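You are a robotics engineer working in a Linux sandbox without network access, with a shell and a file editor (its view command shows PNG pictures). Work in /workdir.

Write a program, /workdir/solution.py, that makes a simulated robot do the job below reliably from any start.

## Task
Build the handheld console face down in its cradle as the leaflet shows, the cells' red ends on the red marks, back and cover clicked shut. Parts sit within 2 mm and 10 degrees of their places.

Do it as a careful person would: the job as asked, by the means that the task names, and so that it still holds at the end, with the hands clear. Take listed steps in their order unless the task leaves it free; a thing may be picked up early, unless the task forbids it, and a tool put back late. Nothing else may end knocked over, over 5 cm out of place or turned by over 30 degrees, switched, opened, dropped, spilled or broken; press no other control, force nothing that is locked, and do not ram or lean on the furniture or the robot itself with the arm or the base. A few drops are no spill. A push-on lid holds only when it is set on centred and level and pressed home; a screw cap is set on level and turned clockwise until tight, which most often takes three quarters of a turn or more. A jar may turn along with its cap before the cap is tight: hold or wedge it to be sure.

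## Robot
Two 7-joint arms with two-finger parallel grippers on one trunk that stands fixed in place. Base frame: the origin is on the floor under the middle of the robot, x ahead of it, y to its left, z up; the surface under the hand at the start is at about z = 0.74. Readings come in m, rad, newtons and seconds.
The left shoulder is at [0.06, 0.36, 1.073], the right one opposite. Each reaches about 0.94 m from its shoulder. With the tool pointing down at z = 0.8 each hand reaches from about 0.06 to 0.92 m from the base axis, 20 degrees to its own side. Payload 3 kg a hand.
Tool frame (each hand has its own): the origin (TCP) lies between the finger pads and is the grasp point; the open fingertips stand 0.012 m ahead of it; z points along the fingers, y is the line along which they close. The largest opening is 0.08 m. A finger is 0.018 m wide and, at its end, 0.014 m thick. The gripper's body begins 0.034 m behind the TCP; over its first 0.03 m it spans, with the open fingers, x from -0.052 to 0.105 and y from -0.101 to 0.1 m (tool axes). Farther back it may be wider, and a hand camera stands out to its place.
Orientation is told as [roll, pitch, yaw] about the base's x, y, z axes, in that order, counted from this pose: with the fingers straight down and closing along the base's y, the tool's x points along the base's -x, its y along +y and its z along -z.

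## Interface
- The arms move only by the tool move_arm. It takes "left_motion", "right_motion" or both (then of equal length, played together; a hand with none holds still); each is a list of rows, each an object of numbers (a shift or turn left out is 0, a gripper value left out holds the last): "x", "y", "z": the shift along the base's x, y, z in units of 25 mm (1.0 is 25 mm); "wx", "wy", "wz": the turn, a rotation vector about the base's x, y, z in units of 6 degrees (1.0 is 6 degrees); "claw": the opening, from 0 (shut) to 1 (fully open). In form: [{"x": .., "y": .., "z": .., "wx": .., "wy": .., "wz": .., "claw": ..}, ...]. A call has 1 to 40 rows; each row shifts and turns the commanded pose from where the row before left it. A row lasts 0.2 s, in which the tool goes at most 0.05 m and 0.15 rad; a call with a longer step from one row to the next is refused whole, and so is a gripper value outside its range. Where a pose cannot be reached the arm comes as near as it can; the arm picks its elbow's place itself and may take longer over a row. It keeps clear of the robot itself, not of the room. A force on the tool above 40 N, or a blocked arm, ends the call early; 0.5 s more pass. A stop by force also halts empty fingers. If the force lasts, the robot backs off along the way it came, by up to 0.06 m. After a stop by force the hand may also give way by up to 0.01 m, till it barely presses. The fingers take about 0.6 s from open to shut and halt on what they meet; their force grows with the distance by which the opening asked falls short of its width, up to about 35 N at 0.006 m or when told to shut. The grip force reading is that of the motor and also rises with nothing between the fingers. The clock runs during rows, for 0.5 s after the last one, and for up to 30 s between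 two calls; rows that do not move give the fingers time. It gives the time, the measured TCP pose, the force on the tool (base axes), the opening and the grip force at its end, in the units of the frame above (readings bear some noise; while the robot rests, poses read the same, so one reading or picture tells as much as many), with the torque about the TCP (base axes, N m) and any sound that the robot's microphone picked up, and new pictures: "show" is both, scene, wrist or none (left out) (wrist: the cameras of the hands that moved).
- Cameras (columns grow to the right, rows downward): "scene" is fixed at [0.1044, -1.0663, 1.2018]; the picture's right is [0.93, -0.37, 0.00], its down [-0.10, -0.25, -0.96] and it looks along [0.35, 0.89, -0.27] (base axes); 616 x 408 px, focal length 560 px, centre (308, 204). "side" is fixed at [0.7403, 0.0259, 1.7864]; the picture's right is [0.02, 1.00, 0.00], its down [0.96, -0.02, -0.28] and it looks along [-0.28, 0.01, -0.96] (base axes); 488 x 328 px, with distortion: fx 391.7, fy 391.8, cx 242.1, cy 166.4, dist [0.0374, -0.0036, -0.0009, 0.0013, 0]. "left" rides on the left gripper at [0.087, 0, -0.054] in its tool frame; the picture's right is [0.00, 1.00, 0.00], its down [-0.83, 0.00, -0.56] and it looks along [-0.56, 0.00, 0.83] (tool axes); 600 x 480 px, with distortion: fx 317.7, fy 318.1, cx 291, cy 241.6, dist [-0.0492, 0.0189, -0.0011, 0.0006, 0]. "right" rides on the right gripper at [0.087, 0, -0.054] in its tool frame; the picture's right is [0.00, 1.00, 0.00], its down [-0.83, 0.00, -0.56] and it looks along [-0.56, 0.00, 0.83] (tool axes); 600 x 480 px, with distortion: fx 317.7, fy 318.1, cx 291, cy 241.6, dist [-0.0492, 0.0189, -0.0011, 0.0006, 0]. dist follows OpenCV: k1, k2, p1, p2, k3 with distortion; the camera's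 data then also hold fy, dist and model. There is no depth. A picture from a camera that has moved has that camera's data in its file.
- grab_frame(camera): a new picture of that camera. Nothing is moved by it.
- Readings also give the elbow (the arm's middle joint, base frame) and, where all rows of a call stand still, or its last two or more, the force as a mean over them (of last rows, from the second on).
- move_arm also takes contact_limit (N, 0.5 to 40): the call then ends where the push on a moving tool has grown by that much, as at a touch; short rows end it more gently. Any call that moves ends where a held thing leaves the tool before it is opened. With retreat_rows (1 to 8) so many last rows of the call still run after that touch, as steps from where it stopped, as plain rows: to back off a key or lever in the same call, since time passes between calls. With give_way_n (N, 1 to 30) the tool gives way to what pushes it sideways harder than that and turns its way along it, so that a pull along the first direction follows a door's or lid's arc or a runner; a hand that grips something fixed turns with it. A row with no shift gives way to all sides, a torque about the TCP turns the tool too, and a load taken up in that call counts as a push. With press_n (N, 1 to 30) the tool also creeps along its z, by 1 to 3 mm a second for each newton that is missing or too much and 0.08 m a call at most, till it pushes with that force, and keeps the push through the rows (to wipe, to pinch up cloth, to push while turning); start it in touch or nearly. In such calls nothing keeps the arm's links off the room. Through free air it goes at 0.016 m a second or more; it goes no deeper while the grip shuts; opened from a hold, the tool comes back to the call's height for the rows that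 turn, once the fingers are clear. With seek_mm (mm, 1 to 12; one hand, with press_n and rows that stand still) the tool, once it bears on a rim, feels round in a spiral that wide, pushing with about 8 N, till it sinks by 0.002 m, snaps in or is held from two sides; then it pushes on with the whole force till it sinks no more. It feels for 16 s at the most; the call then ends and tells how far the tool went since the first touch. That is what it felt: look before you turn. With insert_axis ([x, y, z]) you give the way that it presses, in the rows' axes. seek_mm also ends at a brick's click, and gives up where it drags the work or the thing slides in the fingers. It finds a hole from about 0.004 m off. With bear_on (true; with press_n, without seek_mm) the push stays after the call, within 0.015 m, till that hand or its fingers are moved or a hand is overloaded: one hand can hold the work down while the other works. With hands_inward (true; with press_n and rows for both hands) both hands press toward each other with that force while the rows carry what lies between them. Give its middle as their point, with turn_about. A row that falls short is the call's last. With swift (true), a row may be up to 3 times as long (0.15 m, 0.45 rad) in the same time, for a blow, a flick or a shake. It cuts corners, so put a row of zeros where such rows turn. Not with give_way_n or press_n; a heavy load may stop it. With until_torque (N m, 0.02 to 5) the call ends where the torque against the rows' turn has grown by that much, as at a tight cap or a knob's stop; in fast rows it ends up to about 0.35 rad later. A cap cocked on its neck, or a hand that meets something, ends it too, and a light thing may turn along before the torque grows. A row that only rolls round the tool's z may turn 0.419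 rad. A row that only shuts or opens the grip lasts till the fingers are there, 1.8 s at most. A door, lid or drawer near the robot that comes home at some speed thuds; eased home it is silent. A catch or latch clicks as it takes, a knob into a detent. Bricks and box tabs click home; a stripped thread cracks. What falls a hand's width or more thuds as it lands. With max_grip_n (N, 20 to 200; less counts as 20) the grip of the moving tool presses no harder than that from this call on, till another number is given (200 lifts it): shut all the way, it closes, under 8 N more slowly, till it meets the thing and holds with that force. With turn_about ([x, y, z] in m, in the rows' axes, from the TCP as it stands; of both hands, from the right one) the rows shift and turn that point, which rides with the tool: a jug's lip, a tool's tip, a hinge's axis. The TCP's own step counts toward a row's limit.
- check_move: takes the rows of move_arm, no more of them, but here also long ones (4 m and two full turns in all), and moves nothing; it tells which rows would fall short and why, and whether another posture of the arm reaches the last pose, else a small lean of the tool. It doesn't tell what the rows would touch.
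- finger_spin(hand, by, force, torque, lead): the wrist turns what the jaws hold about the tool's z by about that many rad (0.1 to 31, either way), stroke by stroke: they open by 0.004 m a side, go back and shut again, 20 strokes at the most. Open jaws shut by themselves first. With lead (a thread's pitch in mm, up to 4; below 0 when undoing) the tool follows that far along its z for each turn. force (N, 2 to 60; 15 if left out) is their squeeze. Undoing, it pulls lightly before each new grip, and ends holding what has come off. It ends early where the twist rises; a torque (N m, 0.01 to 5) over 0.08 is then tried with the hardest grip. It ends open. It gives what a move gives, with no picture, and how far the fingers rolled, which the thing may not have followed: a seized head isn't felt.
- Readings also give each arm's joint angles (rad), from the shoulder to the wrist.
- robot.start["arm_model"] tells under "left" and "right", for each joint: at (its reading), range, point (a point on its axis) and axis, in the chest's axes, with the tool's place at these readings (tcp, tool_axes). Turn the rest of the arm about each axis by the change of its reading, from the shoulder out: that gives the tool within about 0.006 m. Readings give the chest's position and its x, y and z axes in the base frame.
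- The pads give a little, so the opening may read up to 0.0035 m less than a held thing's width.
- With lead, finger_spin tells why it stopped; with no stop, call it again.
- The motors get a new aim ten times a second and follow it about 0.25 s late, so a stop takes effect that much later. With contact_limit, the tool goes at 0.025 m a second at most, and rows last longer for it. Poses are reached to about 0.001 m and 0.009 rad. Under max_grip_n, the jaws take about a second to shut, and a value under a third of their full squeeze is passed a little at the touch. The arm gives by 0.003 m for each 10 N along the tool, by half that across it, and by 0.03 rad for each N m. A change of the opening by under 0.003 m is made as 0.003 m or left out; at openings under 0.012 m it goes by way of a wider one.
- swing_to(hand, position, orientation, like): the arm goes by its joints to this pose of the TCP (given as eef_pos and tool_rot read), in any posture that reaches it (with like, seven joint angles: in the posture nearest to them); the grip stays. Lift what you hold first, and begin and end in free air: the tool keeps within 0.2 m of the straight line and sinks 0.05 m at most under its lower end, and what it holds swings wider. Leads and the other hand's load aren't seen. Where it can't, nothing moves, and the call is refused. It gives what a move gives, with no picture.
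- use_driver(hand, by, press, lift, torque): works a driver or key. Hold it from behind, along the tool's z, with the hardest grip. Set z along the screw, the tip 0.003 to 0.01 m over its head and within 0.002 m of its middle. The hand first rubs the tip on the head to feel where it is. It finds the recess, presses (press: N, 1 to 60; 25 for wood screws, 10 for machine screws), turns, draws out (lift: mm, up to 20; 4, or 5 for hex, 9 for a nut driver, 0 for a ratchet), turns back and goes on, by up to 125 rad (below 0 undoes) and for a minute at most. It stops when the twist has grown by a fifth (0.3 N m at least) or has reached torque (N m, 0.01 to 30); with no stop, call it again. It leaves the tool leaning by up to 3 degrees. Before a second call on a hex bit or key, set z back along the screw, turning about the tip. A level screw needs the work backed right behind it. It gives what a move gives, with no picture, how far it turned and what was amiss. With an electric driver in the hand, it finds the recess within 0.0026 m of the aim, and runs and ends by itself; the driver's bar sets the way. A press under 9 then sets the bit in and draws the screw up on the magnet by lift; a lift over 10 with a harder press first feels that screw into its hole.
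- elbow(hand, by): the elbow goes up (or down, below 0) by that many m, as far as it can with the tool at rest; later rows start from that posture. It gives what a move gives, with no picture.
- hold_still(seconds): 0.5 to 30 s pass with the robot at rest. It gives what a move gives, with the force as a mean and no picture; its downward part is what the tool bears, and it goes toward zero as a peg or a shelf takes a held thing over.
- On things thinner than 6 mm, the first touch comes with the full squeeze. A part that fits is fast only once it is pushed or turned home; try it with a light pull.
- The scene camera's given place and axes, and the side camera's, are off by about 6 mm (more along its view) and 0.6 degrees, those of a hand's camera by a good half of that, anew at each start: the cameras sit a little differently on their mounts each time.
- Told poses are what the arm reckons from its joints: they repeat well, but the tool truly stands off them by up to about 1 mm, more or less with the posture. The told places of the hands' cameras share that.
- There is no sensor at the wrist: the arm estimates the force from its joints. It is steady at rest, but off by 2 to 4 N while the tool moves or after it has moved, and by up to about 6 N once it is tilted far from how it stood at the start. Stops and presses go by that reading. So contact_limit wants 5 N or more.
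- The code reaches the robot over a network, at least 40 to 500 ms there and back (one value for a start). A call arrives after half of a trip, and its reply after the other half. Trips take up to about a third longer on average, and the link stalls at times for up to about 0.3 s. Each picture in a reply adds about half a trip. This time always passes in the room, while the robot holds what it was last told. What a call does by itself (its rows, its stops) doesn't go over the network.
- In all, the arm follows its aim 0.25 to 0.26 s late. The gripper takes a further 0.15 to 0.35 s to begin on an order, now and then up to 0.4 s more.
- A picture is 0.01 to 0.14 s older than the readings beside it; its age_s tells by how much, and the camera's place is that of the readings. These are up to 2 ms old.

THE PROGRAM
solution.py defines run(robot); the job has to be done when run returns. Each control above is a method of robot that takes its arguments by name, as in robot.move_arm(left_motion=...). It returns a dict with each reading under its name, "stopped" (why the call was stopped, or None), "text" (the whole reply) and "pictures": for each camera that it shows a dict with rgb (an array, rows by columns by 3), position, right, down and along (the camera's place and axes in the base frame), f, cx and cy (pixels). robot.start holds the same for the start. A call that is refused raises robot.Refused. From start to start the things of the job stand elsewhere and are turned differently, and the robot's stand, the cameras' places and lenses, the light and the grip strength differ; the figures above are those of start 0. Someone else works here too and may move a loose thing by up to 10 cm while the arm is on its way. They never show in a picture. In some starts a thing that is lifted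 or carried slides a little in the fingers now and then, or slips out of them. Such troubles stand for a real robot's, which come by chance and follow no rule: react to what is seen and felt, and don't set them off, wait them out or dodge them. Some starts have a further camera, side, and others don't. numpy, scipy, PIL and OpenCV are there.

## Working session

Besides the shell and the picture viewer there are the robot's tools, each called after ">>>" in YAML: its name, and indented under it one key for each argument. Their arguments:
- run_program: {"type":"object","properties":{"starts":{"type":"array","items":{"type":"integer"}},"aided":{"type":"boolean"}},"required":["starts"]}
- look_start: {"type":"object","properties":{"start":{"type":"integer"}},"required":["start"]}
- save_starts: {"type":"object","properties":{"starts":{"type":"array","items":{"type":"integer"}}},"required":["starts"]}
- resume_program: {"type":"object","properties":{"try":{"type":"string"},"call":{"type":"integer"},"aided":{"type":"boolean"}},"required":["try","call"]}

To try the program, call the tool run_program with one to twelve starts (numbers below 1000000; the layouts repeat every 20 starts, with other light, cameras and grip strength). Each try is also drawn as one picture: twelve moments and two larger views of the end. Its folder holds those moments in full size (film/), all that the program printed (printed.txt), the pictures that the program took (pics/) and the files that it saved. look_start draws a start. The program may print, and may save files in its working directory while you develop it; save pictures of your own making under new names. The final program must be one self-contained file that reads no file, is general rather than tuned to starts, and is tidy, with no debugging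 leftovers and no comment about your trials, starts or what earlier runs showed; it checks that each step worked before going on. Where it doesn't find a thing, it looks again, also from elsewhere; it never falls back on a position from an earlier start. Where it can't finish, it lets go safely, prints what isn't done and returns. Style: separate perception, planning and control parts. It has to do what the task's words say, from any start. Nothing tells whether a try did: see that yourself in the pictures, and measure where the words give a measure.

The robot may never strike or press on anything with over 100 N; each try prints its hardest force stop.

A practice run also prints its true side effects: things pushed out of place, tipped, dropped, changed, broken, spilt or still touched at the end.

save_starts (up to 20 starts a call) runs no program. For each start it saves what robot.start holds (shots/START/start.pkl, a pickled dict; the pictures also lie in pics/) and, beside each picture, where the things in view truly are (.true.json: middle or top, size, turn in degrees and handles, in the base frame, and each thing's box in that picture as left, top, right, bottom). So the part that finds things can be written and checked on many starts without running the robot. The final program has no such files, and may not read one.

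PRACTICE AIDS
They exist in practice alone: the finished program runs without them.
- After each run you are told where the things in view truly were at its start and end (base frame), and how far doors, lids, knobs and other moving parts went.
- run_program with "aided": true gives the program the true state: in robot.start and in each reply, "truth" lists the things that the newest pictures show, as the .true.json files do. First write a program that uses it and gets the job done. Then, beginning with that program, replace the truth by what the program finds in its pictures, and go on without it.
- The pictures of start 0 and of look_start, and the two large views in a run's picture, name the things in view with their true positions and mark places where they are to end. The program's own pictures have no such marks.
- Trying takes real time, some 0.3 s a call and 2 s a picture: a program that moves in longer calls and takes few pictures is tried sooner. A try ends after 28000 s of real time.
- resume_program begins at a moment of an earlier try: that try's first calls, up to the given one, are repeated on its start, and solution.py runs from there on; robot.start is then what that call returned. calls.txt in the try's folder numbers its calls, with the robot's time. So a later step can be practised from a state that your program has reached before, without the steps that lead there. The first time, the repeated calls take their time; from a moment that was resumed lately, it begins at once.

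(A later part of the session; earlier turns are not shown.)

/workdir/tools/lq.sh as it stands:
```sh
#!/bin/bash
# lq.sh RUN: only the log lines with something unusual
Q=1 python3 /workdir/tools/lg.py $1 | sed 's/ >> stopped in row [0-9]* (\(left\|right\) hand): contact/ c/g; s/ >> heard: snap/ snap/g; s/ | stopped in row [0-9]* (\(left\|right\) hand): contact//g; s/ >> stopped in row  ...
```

>>> run_program:
  starts: [105,106,107,108,109,110,111,112,113,114,115,116]
  aided: true

```text
start 105: the program ran to its end; ended at 1528 s after 525 calls; force stops 0; side effects: none; picture: runs/047_start105/film.png
truly, at the start (base frame, m): cross key middle [0.404, -0.097, 0.759], turned -27.0 degrees; round key middle [0.424, -0.168, 0.759], turned -1.0 degrees; round key middle [0.501, -0.003, 0.759], turned 59.0 degrees; start key strip middle [0.467, -0.389, 0.745], turned 116.0 degrees; shoulder key middle [0.508, 0.115, 0.759], turned -2.0 degrees; shoulder key middle [0.467, -0.097, 0.759], turned 93.0 degrees; rubber pad middle [0.572, -0.189, 0.764], turned -90.0 degrees; rubber pad middle [0.572, -0.289, 0.764], turned -90.0 degrees; screen module middle [0.657, -0.199, 0.764], turned -90.0 degrees; loudspeaker middle [0.69, -0.111, 0.758], turned -167.0 degrees; circuit board middle [0.542, 0.221, 0.767], turned -90.0 degrees; back shell middle [0.647, 0.221, 0.765], turned -90.0 degrees; penlight cell middle [0.446, 0.166, 0.766], turned -90.0 degrees; penlight cell middle [0.446, 0.076, 0.766], turned -90.0 degrees; cell cover middle [0.42, 0.348, 0.761], turned -29.0 degrees; handheld leaflet middle [0.821, 0.021, 0.873], turned -89.0 degrees
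truly, at the end (base frame, m): cross key middle [0.592, -0.063, 0.763], turned 0.0 degrees; start key strip middle [0.56, -0.008, 0.763], turned 90.0 degrees; shoulder key middle [0.626, 0.046, 0.768], turned -90.0 degrees; shoulder key middle [0.626, -0.062, 0.768], turned -90.0 degrees; rubber pad middle [0.591, -0.062, 0.77], turned -89.0 degrees; rubber pad middle [0.592, 0.045, 0.77], turned -88.0 degrees; screen module middle [0.595, -0.008, 0.766], turned -90.0 degrees; loudspeaker middle [0.563, 0.047, 0.767], turned -136.0 degrees; circuit board middle [0.587, -0.008, 0.778], turned -90.0 degrees; back shell middle [0.587, -0.009, 0.786], turned -90.0 degrees; penlight cell middle [0.578, -0.009, 0.793], turned 90.0 degrees; penlight cell middle [0.596, -0.009, 0.793], turned -90.0 degrees; cell cover middle [0.587, -0.009, 0.795], turned -90.0 degrees; patch lead middle [0.455, -0.506, 0.743]; patch lead middle [0.455, 0.483, 0.743]; patch lead middle [0.456, 0.551, 0.743]
The console is built.
15 parts, t 1528.2 setbacks 2

start 106: the program ran to its end; ended at 1262 s after 522 calls; force stops 0; side effects: none; picture: runs/047_start106/film.png
truly, at the start (base frame, m): cross key middle [0.405, -0.055, 0.759], turned 115.0 degrees; round key middle [0.475, 0.189, 0.759], turned -98.0 degrees; round key middle [0.45, 0.114, 0.759], turned -173.0 degrees; start key strip middle [0.51, 0.026, 0.759], turned 131.0 degrees; shoulder key middle [0.477, -0.186, 0.759], turned -123.0 degrees; shoulder key middle [0.476, -0.289, 0.745], turned -178.0 degrees; rubber pad middle [0.572, -0.089, 0.764], turned -90.0 degrees; rubber pad middle [0.572, -0.189, 0.764], turned -90.0 degrees; screen module middle [0.657, -0.099, 0.764], turned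 -90.0 degrees; loudspeaker middle [0.736, -0.239, 0.748], turned -104.0 degrees; circuit board middle [0.542, 0.321, 0.767], turned -90.0 degrees; back shell middle [0.647, 0.321, 0.765], turned -90.0 degrees; penlight cell middle [0.446, 0.266, 0.766], turned -90.0 degrees; penlight cell middle [0.446, 0.176, 0.766], turned -90.0 degrees; cell cover middle [0.485, 0.45, 0.763], turned -138.0 degrees; front shell middle [0.587, 0.091, 0.77], turned -90.0 degrees
truly, at the end (base frame, m): cross key middle [0.591, 0.037, 0.763], turned 90.0 degrees; round key middle [0.599, 0.154, 0.763], turned -124.0 degrees; round key middle [0.586, 0.137, 0.763], turned 170.0 degrees; start key strip middle [0.561, 0.091, 0.763], turned 90.0 degrees; shoulder key middle [0.626, 0.037, 0.768], turned -89.0 degrees; shoulder key middle [0.626, 0.145, 0.768], turned -90.0 degrees; rubber pad middle [0.592, 0.037, 0.77], turned -88.0 degrees; rubber pad middle [0.592, 0.145, 0.77], turned -88.0 degrees; screen module middle [0.596, 0.091, 0.766], turned -89.0 degrees; circuit board middle [0.588, 0.092, 0.778], turned -90.0 degrees; back shell middle [0.588, 0.091, 0.786], turned -90.0 degrees; penlight cell middle [0.579, 0.091, 0.793], turned 90.0 degrees; penlight cell middle [0.597, 0.091, 0.793], turned -90.0 degrees; cell cover middle [0.588, 0.091, 0.795], turned -90.0 degrees; patch lead middle [0.455, -0.475, 0.743]; patch lead middle [0.455, 0.583, 0.743]
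The console is built.
15 parts, t 1262.0 setbacks 0

start 107: the program ran to its end; ended at 1313 s after 521 calls; force stops 0; side effects: none; picture: runs/047_start107/film.png
truly, at the start (base frame, m): cross key middle [0.589, 0.017, 0.759], turned 103.0 degrees; round key middle [0.514, -0.072, 0.759], turned -157.0 degrees; round key middle [0.597, 0.089, 0.759], turned -21.0 degrees; start key strip middle [0.549, -0.383, 0.744], turned -168.0 degrees; shoulder key middle [0.602, -0.124, 0.759], turned 9.0 degrees; shoulder key middle [0.513, -0.332, 0.759], turned 41.0 degrees; rubber pad middle [0.672, -0.189, 0.764], turned -90.0 degrees; rubber pad middle [0.672, -0.289, 0.764], turned -90.0 degrees; screen module middle [0.757, -0.199, 0.764], turned -90.0 degrees; loudspeaker middle [0.765, 0.012, 0.758], turned -77.0 degrees; circuit board middle [0.642, 0.221, 0.767], turned -90.0 degrees; back shell middle [0.775, 0.308, 0.765], turned -7.0 degrees; penlight cell middle [0.546, 0.166, 0.766], turned -90.0 degrees; penlight cell middle [0.546, 0.076, 0.766], turned -90.0 degrees; cell cover middle [0.515, 0.251, 0.763], turned -148.0 degrees; handheld project board middle [0.657, -0.009, 0.754], turned -90.0 degrees
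truly, at the end (base frame, m): cross key middle [0.691, -0.064, 0.763], turned 90.0 degrees; round key middle [0.699, 0.053, 0.763], turned -150.0 degrees; round key middle [0.686, 0.037, 0.763], turned -26.0 degrees; start key strip middle [0.66, -0.01, 0.763], turned -90.0 degrees; shoulder key middle [0.726, -0.064, 0.768], turned -91.0 degrees; shoulder key middle [0.726, 0.044, 0.768], turned -90.0 degrees; rubber pad middle [0.691, -0.063, 0.77], turned -89.0 degrees; rubber pad middle [0.692, 0.044, 0.77], turned -89.0 degrees; screen module middle [0.695, -0.009, 0.766], turned -90.0 degrees; loudspeaker middle [0.663, 0.046, 0.767], turned -70.0 degrees; circuit board middle [0.687, -0.009, 0.778], turned -90.0 degrees; back shell middle [0.687, -0.009, 0.786], turned -90.0 degrees; penlight cell middle [0.678, -0.009, 0.793], turned 90.0 degrees; penlight cell middle [0.696, -0.009, 0.793], turned -90.0 degrees; cell cover middle [0.687, -0.009, 0.795], turned -90.0 degrees; patch lead middle [0.555, -0.506, 0.743]
The console is built.
15 parts, t 1312.7 setbacks 0

start 108: the program ran to its end; ended at 1436 s after 599 calls; force stops 0; side effects: none; picture: runs/047_start108/film.png
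truly, at the start (base frame, m): cross key middle [0.443, -0.073, 0.751], turned -87.0 degrees; round key middle [0.565, 0.132, 0.759], turned -105.0 degrees; round key middle [0.528, -0.02, 0.759], turned 158.0 degrees; start key strip middle [0.479, -0.331, 0.744], turned -41.0 degrees; shoulder key middle [0.428, 0.137, 0.745], turned -82.0 degrees; shoulder key middle [0.585, -0.18, 0.759], turned -172.0 degrees; rubber pad middle [0.622, -0.139, 0.764], turned -90.0 degrees; rubber pad middle [0.622, -0.239, 0.764], turned -90.0 degrees; screen module middle [0.707, -0.149, 0.764], turned -90.0 degrees; loudspeaker middle [0.72, -0.296, 0.758], turned 81.0 degrees; circuit board middle [0.592, 0.271, 0.767], turned -90.0 degrees; back shell middle [0.706, 0.362, 0.765], turned 103.0 degrees; penlight cell middle [0.496, 0.216, 0.766], turned -90.0 degrees; penlight cell middle [0.496, 0.126, 0.766], turned -90.0 degrees; cell cover middle [0.579, 0.41, 0.759], turned -7.0 degrees; phono plug middle [0.598, -0.435, 0.746], turned -90.0 degrees
truly, at the end (base frame, m): cross key middle [0.641, -0.014, 0.763], turned -90.0 degrees; shoulder key middle [0.676, -0.014, 0.768], turned -91.0 degrees; shoulder key middle [0.677, 0.095, 0.768], turned -91.0 degrees; rubber pad middle [0.641, -0.013, 0.77], turned -90.0 degrees; rubber pad middle [0.642, 0.095, 0.77], turned -89.0 degrees; screen module middle [0.645, 0.04, 0.766], turned -91.0 degrees; loudspeaker middle [0.614, 0.096, 0.767], turned 115.0 degrees; circuit board middle [0.638, 0.04, 0.778], turned -91.0 degrees; back shell middle [0.638, 0.041, 0.786], turned -90.0 degrees; penlight cell middle [0.647, 0.04, 0.793], turned -90.0 degrees; cell cover middle [0.638, 0.041, 0.795], turned -90.0 degrees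; patch lead middle [0.505, -0.525, 0.743]; patch lead middle [0.505, 0.533, 0.743]; patch lead middle [0.505, -0.456, 0.743]; patch lead middle [0.506, 0.601, 0.743]; monitor plug middle [0.601, -0.505, 0.746], turned -90.0 degrees
The console is built.
15 parts, t 1435.9 setbacks 2

start 109: the program ran to its end; ended at 1216 s after 504 calls; force stops 0; side effects: none; picture: runs/047_start109/film.png
truly, at the start (base frame, m): cross key middle [0.407, 0.037, 0.759], turned 176.0 degrees; round key middle [0.451, -0.032, 0.759], turned -23.0 degrees; round key middle [0.405, 0.202, 0.759], turned -35.0 degrees; start key strip middle [0.517, -0.158, 0.759], turned -104.0 degrees; shoulder key middle [0.395, -0.245, 0.754], turned 168.0 degrees; shoulder key middle [0.465, 0.047, 0.759], turned -137.0 degrees; rubber pad middle [0.572, -0.089, 0.764], turned -90.0 degrees; rubber pad middle [0.572, -0.189, 0.764], turned -90.0 degrees; screen module middle [0.657, -0.099, 0.764], turned -90.0 degrees; loudspeaker middle [0.69, -0.236, 0.758], turned 96.0 degrees; circuit board middle [0.542, 0.321, 0.767], turned -90.0 degrees; back shell middle [0.647, 0.321, 0.765], turned -90.0 degrees; penlight cell middle [0.446, 0.266, 0.766], turned -90.0 degrees; penlight cell middle [0.446, 0.176, 0.766], turned -90.0 degrees; cell cover middle [0.45, 0.348, 0.763], turned 136.0 degrees; phono plug middle [0.548, -0.385, 0.746], turned -90.0 degrees
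truly, at the end (base frame, m): cross key middle [0.592, 0.037, 0.763], turned -180.0 degrees; start key strip middle [0.561, 0.091, 0.763], turned -90.0 degrees; shoulder key middle [0.626, 0.037, 0.768], turned -90.0 degrees; shoulder key middle [0.626, 0.145, 0.768], turned -90.0 degrees; rubber pad middle [0.592, 0.037, 0.77], turned -88.0 degrees; rubber pad middle [0.592, 0.145, 0.77], turned -88.0 degrees; screen module middle [0.595, 0.091, 0.766], turned -90.0 degrees; loudspeaker middle [0.563, 0.146, 0.767], turned 137.0 degrees; circuit board middle [0.588, 0.091, 0.778], turned -90.0 degrees; back shell middle [0.588, 0.091, 0.786], turned -90.0 degrees; penlight cell middle [0.579, 0.091, 0.793], turned 90.0 degrees; penlight cell middle [0.597, 0.091, 0.793], turned -90.0 degrees; cell cover middle [0.588, 0.091, 0.795], turned 90.0 degrees; patch lead middle [0.455, -0.475, 0.743]; patch lead middle [0.455, 0.583, 0.743]; patch lead middle [0.455, -0.406, 0.743]
The console is built.
15 parts, t 1215.8 setbacks 1

start 110: the program ran to its end; ended at 1250 s after 533 calls; force stops 0; side effects: none; picture: runs/047_start110/film.png
truly, at the start (base frame, m): cross key middle [0.475, -0.257, 0.759], turned -127.0 degrees; round key middle [0.417, 0.038, 0.759], turned 170.0 degrees; round key middle [0.49, 0.038, 0.759], turned -70.0 degrees; start key strip middle [0.516, -0.028, 0.759], turned -124.0 degrees; shoulder key middle [0.558, -0.297, 0.745], turned -3.0 degrees; shoulder key middle [0.394, -0.064, 0.744], turned 89.0 degrees; rubber pad middle [0.572, -0.089, 0.764], turned -90.0 degrees; rubber pad middle [0.572, -0.189, 0.764], turned -90.0 degrees; screen module middle [0.657, -0.099, 0.764], turned -90.0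 degrees; loudspeaker middle [0.707, -0.279, 0.744], turned -9.0 degrees; circuit board middle [0.542, 0.321, 0.767], turned -90.0 degrees; back shell middle [0.647, 0.321, 0.765], turned -90.0 degrees; penlight cell middle [0.446, 0.266, 0.766], turned -90.0 degrees; penlight cell middle [0.446, 0.176, 0.766], turned -90.0 degrees; cell cover middle [0.438, 0.394, 0.763], turned 83.0 degrees; handheld leaflet middle [0.823, 0.056, 0.873], turned -90.0 degrees
truly, at the end (base frame, m): cross key middle [0.591, 0.037, 0.763], turned -90.0 degrees; shoulder key middle [0.626, 0.144, 0.768], turned -90.0 degrees; rubber pad middle [0.591, 0.037, 0.77], turned -88.0 degrees; rubber pad middle [0.592, 0.145, 0.77], turned -89.0 degrees; screen module middle [0.595, 0.091, 0.766], turned -89.0 degrees; circuit board middle [0.587, 0.091, 0.778], turned -90.0 degrees; back shell middle [0.587, 0.091, 0.786], turned -90.0 degrees; penlight cell middle [0.578, 0.091, 0.793], turned 89.0 degrees; penlight cell middle [0.596, 0.091, 0.793], turned -90.0 degrees; cell cover middle [0.587, 0.091, 0.795], turned 90.0 degrees; patch lead middle [0.456, -0.475, 0.743]; patch lead middle [0.455, 0.583, 0.743]; patch lead middle [0.455, -0.406, 0.743]; monitor plug middle [0.551, -0.497, 0.746], turned -90.0 degrees; monitor plug middle [0.551, -0.455, 0.746], turned -90.0 degrees; power plug middle [0.549, 0.562, 0.746], turned -90.0 degrees
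The console is built.
15 parts, t 1249.8 setbacks 0

start 111: the program ran to its end; ended at 1568 s after 599 calls; force stops 0; side effects: none; picture: runs/047_start111/film.png
truly, at the start (base frame, m): cross key middle [0.577, -0.154, 0.759], turned -109.0 degrees; round key middle [0.65, -0.151, 0.759], turned 29.0 degrees; round key middle [0.565, -0.097, 0.759], turned 14.0 degrees; start key strip middle [0.547, -0.343, 0.744], turned -90.0 degrees; shoulder key middle [0.565, 0.034, 0.759], turned -104.0 degrees; shoulder key middle [0.664, -0.321, 0.759], turned 37.0 degrees; rubber pad middle [0.722, -0.239, 0.764], turned -90.0 degrees; rubber pad middle [0.722, -0.339, 0.764], turned -90.0 degrees; screen module middle [0.807, -0.249, 0.764], turned -90.0 degrees; loudspeaker middle [0.773, -0.184, 0.758], turned -65.0 degrees; circuit board middle [0.692, 0.171, 0.767], turned -90.0 degrees; back shell middle [0.825, 0.233, 0.765], turned 158.0 degrees; penlight cell middle [0.596, 0.116, 0.766], turned -90.0 degrees; penlight cell middle [0.596, 0.026, 0.766], turned -90.0 degrees; cell cover middle [0.54, 0.206, 0.759], turned 115.0 degrees; handheld project board middle [0.707, -0.059, 0.754], turned -90.0 degrees
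truly, at the end (base frame, m): cross key middle [0.741, -0.113, 0.763], turned -90.0 degrees; round key middle [0.749, 0.004, 0.763], turned 34.0 degrees; round key middle [0.735, -0.013, 0.763], turned 8.0 degrees; start key strip middle [0.711, -0.059, 0.763], turned -90.0 degrees; shoulder key middle [0.777, -0.005, 0.768], turned -90.0 degrees; shoulder key middle [0.776, -0.113, 0.768], turned -90.0 degrees; rubber pad middle [0.741, -0.113, 0.77], turned -90.0 degrees; rubber pad middle [0.742, -0.005, 0.77], turned -88.0 degrees; screen module middle [0.745, -0.059, 0.766], turned -90.0 degrees; loudspeaker middle [0.713, -0.003, 0.767], turned -45.0 degrees; circuit board middle [0.738, -0.058, 0.778], turned -90.0 degrees; back shell middle [0.738, -0.059, 0.786], turned -90.0 degrees; penlight cell middle [0.729, -0.059, 0.793], turned 90.0 degrees; penlight cell middle [0.747, -0.059, 0.793], turned -89.0 degrees; cell cover middle [0.738, -0.059, 0.795], turned 90.0 degrees; patch lead middle [0.606, 0.501, 0.743]
The console is built.
15 parts, t 1568.0 setbacks 3

start 112: the program ran to its end; ended at 1331 s after 546 calls; force stops 0; side effects: none; picture: runs/047_start112/film.png
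truly, at the start (base frame, m): cross key middle [0.488, -0.009, 0.745], turned -169.0 degrees; round key middle [0.601, -0.365, 0.759], turned 101.0 degrees; round key middle [0.576, -0.146, 0.759], turned 144.0 degrees; start key strip middle [0.587, -0.067, 0.759], turned -133.0 degrees; shoulder key middle [0.564, -0.334, 0.759], turned -173.0 degrees; shoulder key middle [0.479, -0.36, 0.744], turned 94.0 degrees; rubber pad middle [0.672, -0.189, 0.764], turned -90.0 degrees; rubber pad middle [0.672, -0.289, 0.764], turned -90.0 degrees; screen module middle [0.757, -0.199, 0.764], turned -90.0 degrees; loudspeaker middle [0.718, -0.395, 0.744], turned -20.0 degrees; circuit board middle [0.642, 0.221, 0.767], turned -90.0 degrees; back shell middle [0.755, 0.22, 0.765], turned -90.0 degrees; penlight cell middle [0.546, 0.166, 0.766], turned -90.0 degrees; penlight cell middle [0.546, 0.076, 0.766], turned -90.0 degrees; cell cover middle [0.488, 0.163, 0.759], turned 161.0 degrees; front shell middle [0.687, -0.009, 0.77], turned -90.0 degrees
truly, at the end (base frame, m): cross key middle [0.691, -0.063, 0.763], turned 89.0 degrees; start key strip middle [0.66, -0.009, 0.763], turned -90.0 degrees; rubber pad middle [0.691, -0.063, 0.77], turned -90.0 degrees; rubber pad middle [0.692, 0.045, 0.77], turned -89.0 degrees; screen module middle [0.695, -0.009, 0.766], turned -91.0 degrees; loudspeaker middle [0.663, 0.047, 0.767], turned 15.0 degrees; circuit board middle [0.687, -0.009, 0.778], turned -90.0 degrees; back shell middle [0.687, -0.009, 0.786], turned -91.0 degrees; penlight cell middle [0.697, -0.009, 0.793], turned -90.0 degrees; penlight cell middle [0.678, -0.009, 0.793], turned 90.0 degrees; cell cover middle [0.687, -0.009, 0.795], turned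 89.0 degrees; patch lead middle [0.555, 0.483, 0.743]; patch lead middle [0.555, -0.506, 0.743]; patch lead middle [0.556, 0.551, 0.743]; patch lead middle [0.555, -0.575, 0.743]; power plug middle [0.649, 0.504, 0.746], turned -90.0 degrees
The console is built.
15 parts, t 1330.8 setbacks 1

start 113: the program ran to its end; ended at 1852 s after 642 calls; force stops 0; side effects: none; picture: runs/047_start113/film.png
truly, at the start (base frame, m): cross key middle [0.534, 0.09, 0.745], turned 85.0 degrees; round key middle [0.595, -0.067, 0.759], turned 59.0 degrees; round key middle [0.67, -0.235, 0.759], turned 112.0 degrees; start key strip middle [0.555, -0.06, 0.759], turned -42.0 degrees; shoulder key middle [0.656, 0.062, 0.759], turned 80.0 degrees; shoulder key middle [0.539, -0.167, 0.745], turned 71.0 degrees; rubber pad middle [0.722, -0.089, 0.764], turned -90.0 degrees; rubber pad middle [0.722, -0.189, 0.764], turned -90.0 degrees; screen module middle [0.807, -0.099, 0.764], turned -90.0 degrees; loudspeaker middle [0.799, -0.258, 0.758], turned -166.0 degrees; circuit board middle [0.692, 0.321, 0.767], turned -90.0 degrees; back shell middle [0.785, 0.314, 0.765], turned -88.0 degrees; penlight cell middle [0.596, 0.266, 0.766], turned -90.0 degrees; penlight cell middle [0.596, 0.176, 0.766], turned -90.0 degrees; cell cover middle [0.651, 0.433, 0.763], turned -169.0 degrees; handheld project board middle [0.707, 0.091, 0.754], turned -90.0 degrees
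truly, at the end (base frame, m): cross key middle [0.741, 0.037, 0.763], turned 90.0 degrees; start key strip middle [0.71, 0.091, 0.763], turned -90.0 degrees; shoulder key middle [0.776, 0.145, 0.768], turned -90.0 degrees; shoulder key middle [0.776, 0.037, 0.768], turned -90.0 degrees; rubber pad middle [0.741, 0.037, 0.77], turned -89.0 degrees; rubber pad middle [0.742, 0.145, 0.77], turned -88.0 degrees; screen module middle [0.745, 0.091, 0.766], turned -91.0 degrees; loudspeaker middle [0.713, 0.146, 0.767], turned -135.0 degrees; circuit board middle [0.737, 0.091, 0.778], turned -90.0 degrees; back shell middle [0.737, 0.091, 0.786], turned -90.0 degrees; penlight cell middle [0.729, 0.091, 0.793], turned 89.0 degrees; penlight cell middle [0.747, 0.091, 0.793], turned -90.0 degrees; cell cover middle [0.737, 0.091, 0.795], turned 90.0 degrees; patch lead middle [0.606, -0.475, 0.743]; patch lead middle [0.605, 0.583, 0.743]; patch lead middle [0.605, -0.406, 0.743]
The console is built.
15 parts, t 1851.7 setbacks 0

start 114: the program ran to its end; ended at 1439 s after 597 calls; force stops 0; side effects: none; picture: runs/047_start114/film.png
truly, at the start (base frame, m): cross key middle [0.491, 0.132, 0.759], turned 118.0 degrees; round key middle [0.411, -0.172, 0.759], turned -88.0 degrees; round key middle [0.434, -0.009, 0.759], turned -100.0 degrees; start key strip middle [0.486, -0.334, 0.744], turned 177.0 degrees; shoulder key middle [0.48, -0.05, 0.759], turned 93.0 degrees; shoulder key middle [0.413, 0.067, 0.759], turned 27.0 degrees; rubber pad middle [0.572, -0.139, 0.764], turned -90.0 degrees; rubber pad middle [0.572, -0.239, 0.764], turned -90.0 degrees; screen module middle [0.657, -0.149, 0.764], turned -90.0 degrees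; loudspeaker middle [0.691, -0.262, 0.758], turned -69.0 degrees; circuit board middle [0.542, 0.271, 0.767], turned -90.0 degrees; back shell middle [0.636, 0.336, 0.765], turned -97.0 degrees; penlight cell middle [0.446, 0.216, 0.766], turned -90.0 degrees; penlight cell middle [0.446, 0.126, 0.766], turned -90.0 degrees; cell cover middle [0.395, 0.288, 0.761], turned 152.0 degrees; phono plug middle [0.549, -0.435, 0.746], turned -90.0 degrees
truly, at the end (base frame, m): cross key middle [0.592, -0.013, 0.763], turned -180.0 degrees; start key strip middle [0.561, 0.041, 0.763], turned -90.0 degrees; shoulder key middle [0.626, -0.013, 0.768], turned -89.0 degrees; shoulder key middle [0.626, 0.095, 0.768], turned -90.0 degrees; rubber pad middle [0.592, -0.012, 0.77], turned -90.0 degrees; rubber pad middle [0.592, 0.096, 0.77], turned -89.0 degrees; screen module middle [0.595, 0.042, 0.766], turned -90.0 degrees; loudspeaker middle [0.563, 0.096, 0.767], turned -32.0 degrees; circuit board middle [0.588, 0.042, 0.778], turned -90.0 degrees; back shell middle [0.588, 0.041, 0.786], turned -90.0 degrees; penlight cell middle [0.579, 0.041, 0.793], turned 91.0 degrees; penlight cell middle [0.597, 0.041, 0.793], turned -89.0 degrees; cell cover middle [0.588, 0.041, 0.795], turned 90.0 degrees; patch lead middle [0.456, -0.525, 0.743]; patch lead middle [0.455, 0.533, 0.743]; patch lead middle [0.455, -0.456, 0.743]
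The console is built.
15 parts, t 1439.4 setbacks 3

start 115: the program ran to its end; ended at 1331 s after 555 calls; force stops 0; side effects: none; picture: runs/047_start115/film.png
truly, at the start (base frame, m): cross key middle [0.676, -0.289, 0.745], turned -17.0 degrees; round key middle [0.497, 0.127, 0.759], turned 107.0 degrees; round key middle [0.441, 0.135, 0.759], turned -179.0 degrees; start key strip middle [0.445, -0.007, 0.759], turned 100.0 degrees; shoulder key middle [0.44, -0.385, 0.744], turned -52.0 degrees; shoulder key middle [0.383, -0.055, 0.759], turned 6.0 degrees; rubber pad middle [0.522, -0.189, 0.764], turned -90.0 degrees; rubber pad middle [0.522, -0.289, 0.764], turned -90.0 degrees; screen module middle [0.607, -0.199, 0.764], turned -90.0 degrees; loudspeaker middle [0.566, -0.135, 0.758], turned 91.0 degrees; circuit board middle [0.492, 0.221, 0.767], turned -90.0 degrees; back shell middle [0.597, 0.221, 0.765], turned -90.0 degrees; penlight cell middle [0.396, 0.166, 0.766], turned -90.0 degrees; penlight cell middle [0.396, 0.076, 0.766], turned -90.0 degrees; cell cover middle [0.397, 0.35, 0.763], turned 0.0 degrees; phono plug middle [0.498, -0.485, 0.746], turned -90.0 degrees
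truly, at the end (base frame, m): cross key middle [0.542, -0.063, 0.763], turned 0.0 degrees; round key middle [0.548, 0.053, 0.763], turned 122.0 degrees; round key middle [0.535, 0.037, 0.763], turned 165.0 degrees; start key strip middle [0.51, -0.009, 0.763], turned 90.0 degrees; shoulder key middle [0.576, 0.045, 0.768], turned -90.0 degrees; shoulder key middle [0.576, -0.063, 0.768], turned -90.0 degrees; rubber pad middle [0.541, -0.063, 0.77], turned -88.0 degrees; rubber pad middle [0.542, 0.045, 0.77], turned -88.0 degrees; screen module middle [0.546, -0.009, 0.766], turned -90.0 degrees; loudspeaker middle [0.513, 0.046, 0.767], turned 113.0 degrees; circuit board middle [0.537, -0.009, 0.778], turned -90.0 degrees; back shell middle [0.537, -0.009, 0.786], turned -90.0 degrees; penlight cell middle [0.528, -0.009, 0.793], turned 90.0 degrees; penlight cell middle [0.547, -0.009, 0.793], turned -90.0 degrees; cell cover middle [0.537, -0.009, 0.795], turned -90.0 degrees; patch lead middle [0.405, -0.506, 0.743]
The console is built.
15 parts, t 1330.5 setbacks 1

start 116: the program ran to its end; ended at 1390 s after 528 calls; force stops 0; side effects: none; picture: runs/047_start116/film.png
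truly, at the start (base frame, m): cross key middle [0.571, -0.296, 0.759], turned -28.0 degrees; round key middle [0.624, -0.191, 0.759], turned 133.0 degrees; round key middle [0.553, 0.01, 0.759], turned 123.0 degrees; start key strip middle [0.663, -0.207, 0.759], turned -117.0 degrees; shoulder key middle [0.659, 0.023, 0.759], turned -72.0 degrees; shoulder key middle [0.626, -0.056, 0.759], turned -82.0 degrees; rubber pad middle [0.722, -0.139, 0.764], turned -90.0 degrees; rubber pad middle [0.722, -0.239, 0.764], turned -90.0 degrees; screen module middle [0.807, -0.149, 0.764], turned -90.0 degrees; loudspeaker middle [0.813, -0.329, 0.744], turned 14.0 degrees; circuit board middle [0.692, 0.271, 0.767], turned -90.0 degrees; back shell middle [0.821, 0.326, 0.765], turned -4.0 degrees; penlight cell middle [0.596, 0.216, 0.766], turned -90.0 degrees; penlight cell middle [0.596, 0.126, 0.766], turned -90.0 degrees; cell cover middle [0.678, 0.396, 0.763], turned 35.0 degrees; patch lead middle [0.605, -0.456, 0.743]
truly, at the end (base frame, m): cross key middle [0.742, -0.013, 0.763], turned 0.0 degrees; start key strip middle [0.711, 0.041, 0.763], turned -90.0 degrees; shoulder key middle [0.776, -0.014, 0.768], turned -90.0 degrees; shoulder key middle [0.776, 0.094, 0.768], turned -90.0 degrees; rubber pad middle [0.741, -0.014, 0.77], turned -89.0 degrees; rubber pad middle [0.742, 0.095, 0.77], turned -88.0 degrees; screen module middle [0.745, 0.041, 0.766], turned -90.0 degrees; circuit board middle [0.738, 0.04, 0.778], turned -90.0 degrees; back shell middle [0.737, 0.041, 0.786], turned -90.0 degrees; penlight cell middle [0.729, 0.041, 0.793], turned 90.0 degrees; penlight cell middle [0.747, 0.041, 0.793], turned -89.0 degrees; cell cover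 middle [0.737, 0.041, 0.795], turned 90.0 degrees; patch lead middle [0.605, -0.525, 0.743]; patch lead middle [0.605, 0.533, 0.743]; patch lead middle [0.605, -0.456, 0.743]; patch lead middle [0.606, 0.601, 0.743]
The console is built.
15 parts, t 1389.8 setbacks 1
```

```bash
cd /workdir; bash tools/lq.sh 047 560 | sed 's/\[SHORT \(left\|right\) \[[^]]*\] \(\[[^]]*\]\)[^]]*\]\]/SHORT\2/g' | cut -c1-480
```

```text
== 047_start105
1066.2 NEAR CELL: SEATL 0>0 d5.6 HOVER[0.79, 0.06, 1.5, -0.28, 0.31, 0.08, 0.49] c [SETBACK the part has slid in the fingers] SEATL 0>0 d5.6 CHECK(0.4,0.3,7.2|-0,-2,-0|0.52) c snap ok
1346.8 COVER: seen(-167,354,-8 t19 s0.61 w3.6) restL 19>0 d0.0 [SETBACK the place is taken] seen(-167,355,-7 t18 s0.61 w3.5) restL 18>0 d0.0 SEATL 0>0 d0.0 CHECK(-0.0,0.1,1.9|-0,-2,0|0.39) snap ok
== 047_start106
== 047_start107
454.9 START KEY: seen(-141,-368,-17 t90 s0.31 w0.9) seen(88,19,-1 t129 s0.14 w-2.2) [nothing at [ -36.96 -512.8   -13.  ]] [nothing at [  88.   -213.82    1.  ]] seen(84,24,-7 t67 s0.16 w-2.2) seen(-140,-369,-18 t73 s0.41 w1.3) restR 19>48 d0.0 SEATR 0>0 d9.5 ok
== 047_start108
179.6 RED KEY: SEATR 0>0 d9.0 LIFT[0.0, 0.01, -2.01, -0.03, -0.08, -0.0, 0.54] ok
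238.2 CROSS KEY: seen(-190,-114,-12 t51 s0.56 w2.3) restR 51>0 d0.0 SHORT[ 0.03 -1.24  3.97 -0.52 -0.05 -0.09] [SETBACK the hand was stopped] seen(-190,-114,-12 t51 s0.43 w1.4) restR 33>18 d0.0 SEATR 0>0 d9.0 ok
588.8 START KEY: seen(-155,-368,-17 t77 s0.49 w2.0) rescR 14>14 d0.0 tight REF[-0.57, -0.26, 0.01, 0.0, -0.0, 0.44, 0.32] seen(-117,-207,-4 t73 s0.38 w1.1) restR 19>48 d0.0 SEATR 0>0 d9.5 ok
1286.0 COVER: seen(-59,365,-9 t27 s0.55 w1.7) restL 27>0 d0.0 [SETBACK the place is taken] seen(-58,365,-9 t26 s0.57 w1.2) restL 26>0 d0.0 SEATL 0>0 d0.0 c CHECK(-0.2,-0.5,1.7|0,2,-0|0.37) c snap ok
== 047_start109
375.4 RIGHT SHO: [nothing at [-121.43  -43.08    1.  ]] seen(-188,-336,-10 t54 s0.57 w1.6) restR 38>18 d0.0 SHORT[14.01 21.23 44.62 -3.05  3.05 -7.26] SEATR 0>0 d0.0 LEFT_TOOL [SETBACK the part did not get where it should] SEATR 0>0 d0.0 ok
911.1 NEAR CELL: rescL 0>0 d0.0 tight SEATL 0>0 d5.6 CHECK(-0.1,0.1,6.8|0,-0,0|0.50) snap ok
1040.5 FAR CELL: SEATL 0>0 d5.6 HOVER[-0.56, 0.12, 0.04, -0.2, 0.62, -0.13, 0.49] CHECK(-0.1,0.1,7.0|0,0,0|0.48) c snap ok
== 047_start110
236.4 CROSS KEY: SEATR 0>0 d9.0 HOVER[-0.21, -0.57, -0.11, 1.34, -0.58, 1.42, 0.46] HOVER[-0.26, -0.62, -0.17, 1.39, -0.79, 1.47, 0.41] ok
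== 047_start111
425.0 RIGHT SHO: restR 0>0 d0.0 LEFT_TOOL [SETBACK the part did not get where it should] SEATR 0>0 d0.0 ok
530.2 START KEY: [nothing at [ 146.31 -216.75  -13.  ]] [nothing at [-37.12 223.     1.  ]] seen(-184,-286,-18 t72 s0.51 w1.8) restR 12>48 d0.0 seen(-149,-42,-4 t74 s0.44 w1.6) restR 50>24 d0.0 SEATR 0>0 d9.5 ok
1181.5 NEAR CELL: SEATR 0>0 d5.6 LEFT_TOOL [SETBACK the part did not get where it should] SEATR 0>0 d5.6 CHECK(0.1,0.4,6.8|0,-1,-0|0.53) c snap ok
1415.8 COVER: seen(-194,265,-10 t16 s0.53 w2.9) restR 16>0 d0.0 [SETBACK the place is taken] seen(-193,265,-10 t20 s0.62 w3.6) restR 20>0 d0.0 SEATR 0>0 d0.0 CHECK(0.2,0.2,2.0|0,-2,-0|0.41) c snap ok
== 047_start112
768.0 CIRCUIT B: SEATL 0>0 d0.0 HOVER[1.19, 0.08, 0.88, 0.04, -0.78, -0.07, 0.38] LEFT_TOOL [SETBACK the part has slid in the fingers] SEATL 0>0 d0.0 settle13(-0.4,-0.3,-0.3) ok
982.1 NEAR CELL: rescL 6>6 d0.0 tight SEATL 0>0 d5.6 CHECK(0.3,0.1,6.7|-0,-2,0|0.52) c snap ok
== 047_start113
163.7 BLUE KEY: seen(-65,-327,-7 t0 s0.21 w0.0) [nothing at [ 0.  0. 12.]] restR 0>0 d0.0 SEATL 0>0 d8.1 ok
== 047_start114
241.8 CROSS KEY: SEATR 0>0 d9.0 HOVER[0.06, -0.07, -0.05, -0.05, -0.05, -2.79, 0.45] CHECK(-0.3,-0.2,1.0|-2,4,0|0.56) ok
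514.7 START KEY: seen(-100,-370,-18 t77 s0.42 w1.6) restR 47>30 d0.0 SEATR 0>0 d9.5 LEFT_TOOL [SETBACK the part did not get where it should] CHECK(0.2,0.6,-0.3|-0,-4,-0|0.15) seen(-34,-7,9 t90 s0.30 w0.7) restR 12>54 d0.0 tight REF[-1.31, -0.38, 0.01, -0.0, -0.0, -0.81, 0.23] SEATR 0>0 d9.5 ok
1069.3 NEAR CELL: SEATL 0>0 d5.6 HOVER[0.78, 0.39, 1.24, -1.51, 0.34, -0.25, 0.58] c [SETBACK the part has slid in the fingers] SEATL 0>0 d5.6 CHECK(0.0,0.1,6.9|0,0,-0|0.40) c snap CHECK(-0.1,0.2,1.2|0,-0,1|0.37)
1300.1 COVER: seen(-190,247,-9 t19 s0.56 w2.8) restL 19>0 d0.0 [SETBACK the place is taken] seen(-190,246,-8 t19 s0.61 w3.4) restL 19>0 d0.0 SEATL 0>0 d0.0 CHECK(0.1,-0.7,1.7|0,1,0|0.37) snap ok
== 047_start115
176.4 RED KEY: SEATR 0>0 d9.0 CHECK(0.3,0.3,-0.7|-1,2,0|0.23) seen(12,60,4 t42 s0.55 w1.9) [drawing [ 0.47 -3.98 -0.  ] [ 0.8 -1.1  4.4]] [drawn [0.6 0.9 0.1]] ok
265.2 CROSS KEY: restR 12>12 d0.0 SEATR 0>0 d9.0 LIFT[0.01, -0.01, -2.63, -0.54, -0.33, -0.03, 0.34] ok
357.0 LEFT SHOU: seen(-95,-372,-16 t90 s0.49 w1.5) restR 0>0 d0.0 REF[3.04, -2.96, -0.0, -0.0, -0.0, 0.12, 0.23] seen(-104,-216,-2 t90 s0.50 w2.5) restR 30>42 d0.0 [SETBACK the place is taken] seen(-104,-227,-1 t92 s0.47 w2.1) restL 32>42 d0.0 seen(-101,-221,5 t180 s0.54 w3.4) restR 48>30 d0.9 seen(-109,-210,-2 t90 s0.46 w2.3) restR 30>30 d0.0 SEATR 0>0 d4.0 ok
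== 047_start116
260.7 CROSS KEY: SEATR 0>0 d9.0 LEFT_TOOL [SETBACK the part did not get where it should] SEATR 0>0 d9.0 ok
```

```bash
cd /workdir; ls; ls src tools; wc -l src/*.py; cat tools/build.py
```

```text
data
exp
pics
runs
shots
solution.py
src
start0
tools
view
src:
a_geom.py
b_models.py
c_hand.py
d_vision.py
dev_kit.py
dev_view.py
e_find.py
f_plan.py
g_control.py
h_scout.py
i_job.py

tools:
ba0.py
build.py
c1.py
cam.py
ed.py
ends.py
ex_head.py
k1.py
k2.py
kv.py
lg.py
lib.py
lq.sh
m1.py
m2.py
m3.py
m4.py
m5.py
m6.py
m7.py
mk.sh
mont.py
p1.py
p2.py
pv.py
s1.py
s2.py
s3.py
s4.py
s5.py
st.py
st2.py
starts.py
t1.py
t2.py
t3.py
t4.py
t5.py
t6.py
t7.py
t8.py
t9.py
tl.py
tune.py
u1.py
u2.py
u3.py
v1.py
v2.py
v3.py
v4.py
v5.py
w1.py
w10.py
w11.py
w12.py
w13.py
w14.py
w15.py
w16.py
w17.py
w18.py
w19.py
w2.py
w20.py
w21.py
w22.py
w3.py
w4.py
w5.py
w6.py
w7.py
w8.py
w9.py
   215 src/a_geom.py
   182 src/b_models.py
    27 src/c_hand.py
   228 src/d_vision.py
    51 src/dev_kit.py
   134 src/dev_view.py
   462 src/e_find.py
   390 src/f_plan.py
   225 src/g_control.py
   186 src/h_scout.py
   271 src/i_job.py
  2371 total
import sys,glob,re,os
# build.py [experiment.py]: joins src/[a-z]_*.py (and an experiment) into solution.py; without one, #dev lines are dropped
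os.chdir('/workdir')
files=sorted(glob.glob('src/[a-z]_*.py'))
dev=len(sys.argv)>1
if dev: files+=['src/dev_kit.py']+sys.argv[1:]
out=[]
for f in files:
    t=re.sub(r'^from ([a-z]_\w+|dev_kit) import \*\n','',open(f).read(),flags=re.M)
    if not dev: t=re.sub(r'^.*#dev\n','',t,flags=re.M)
    out.append(t.strip('\n'))
open('solution.py','w').write('\n\n\n'.join(out)+'\n')
compile(open('solution.py').read(),'solution.py','exec')
print('built',sum(o.count('\n')+3 for o in out),'lines')
```

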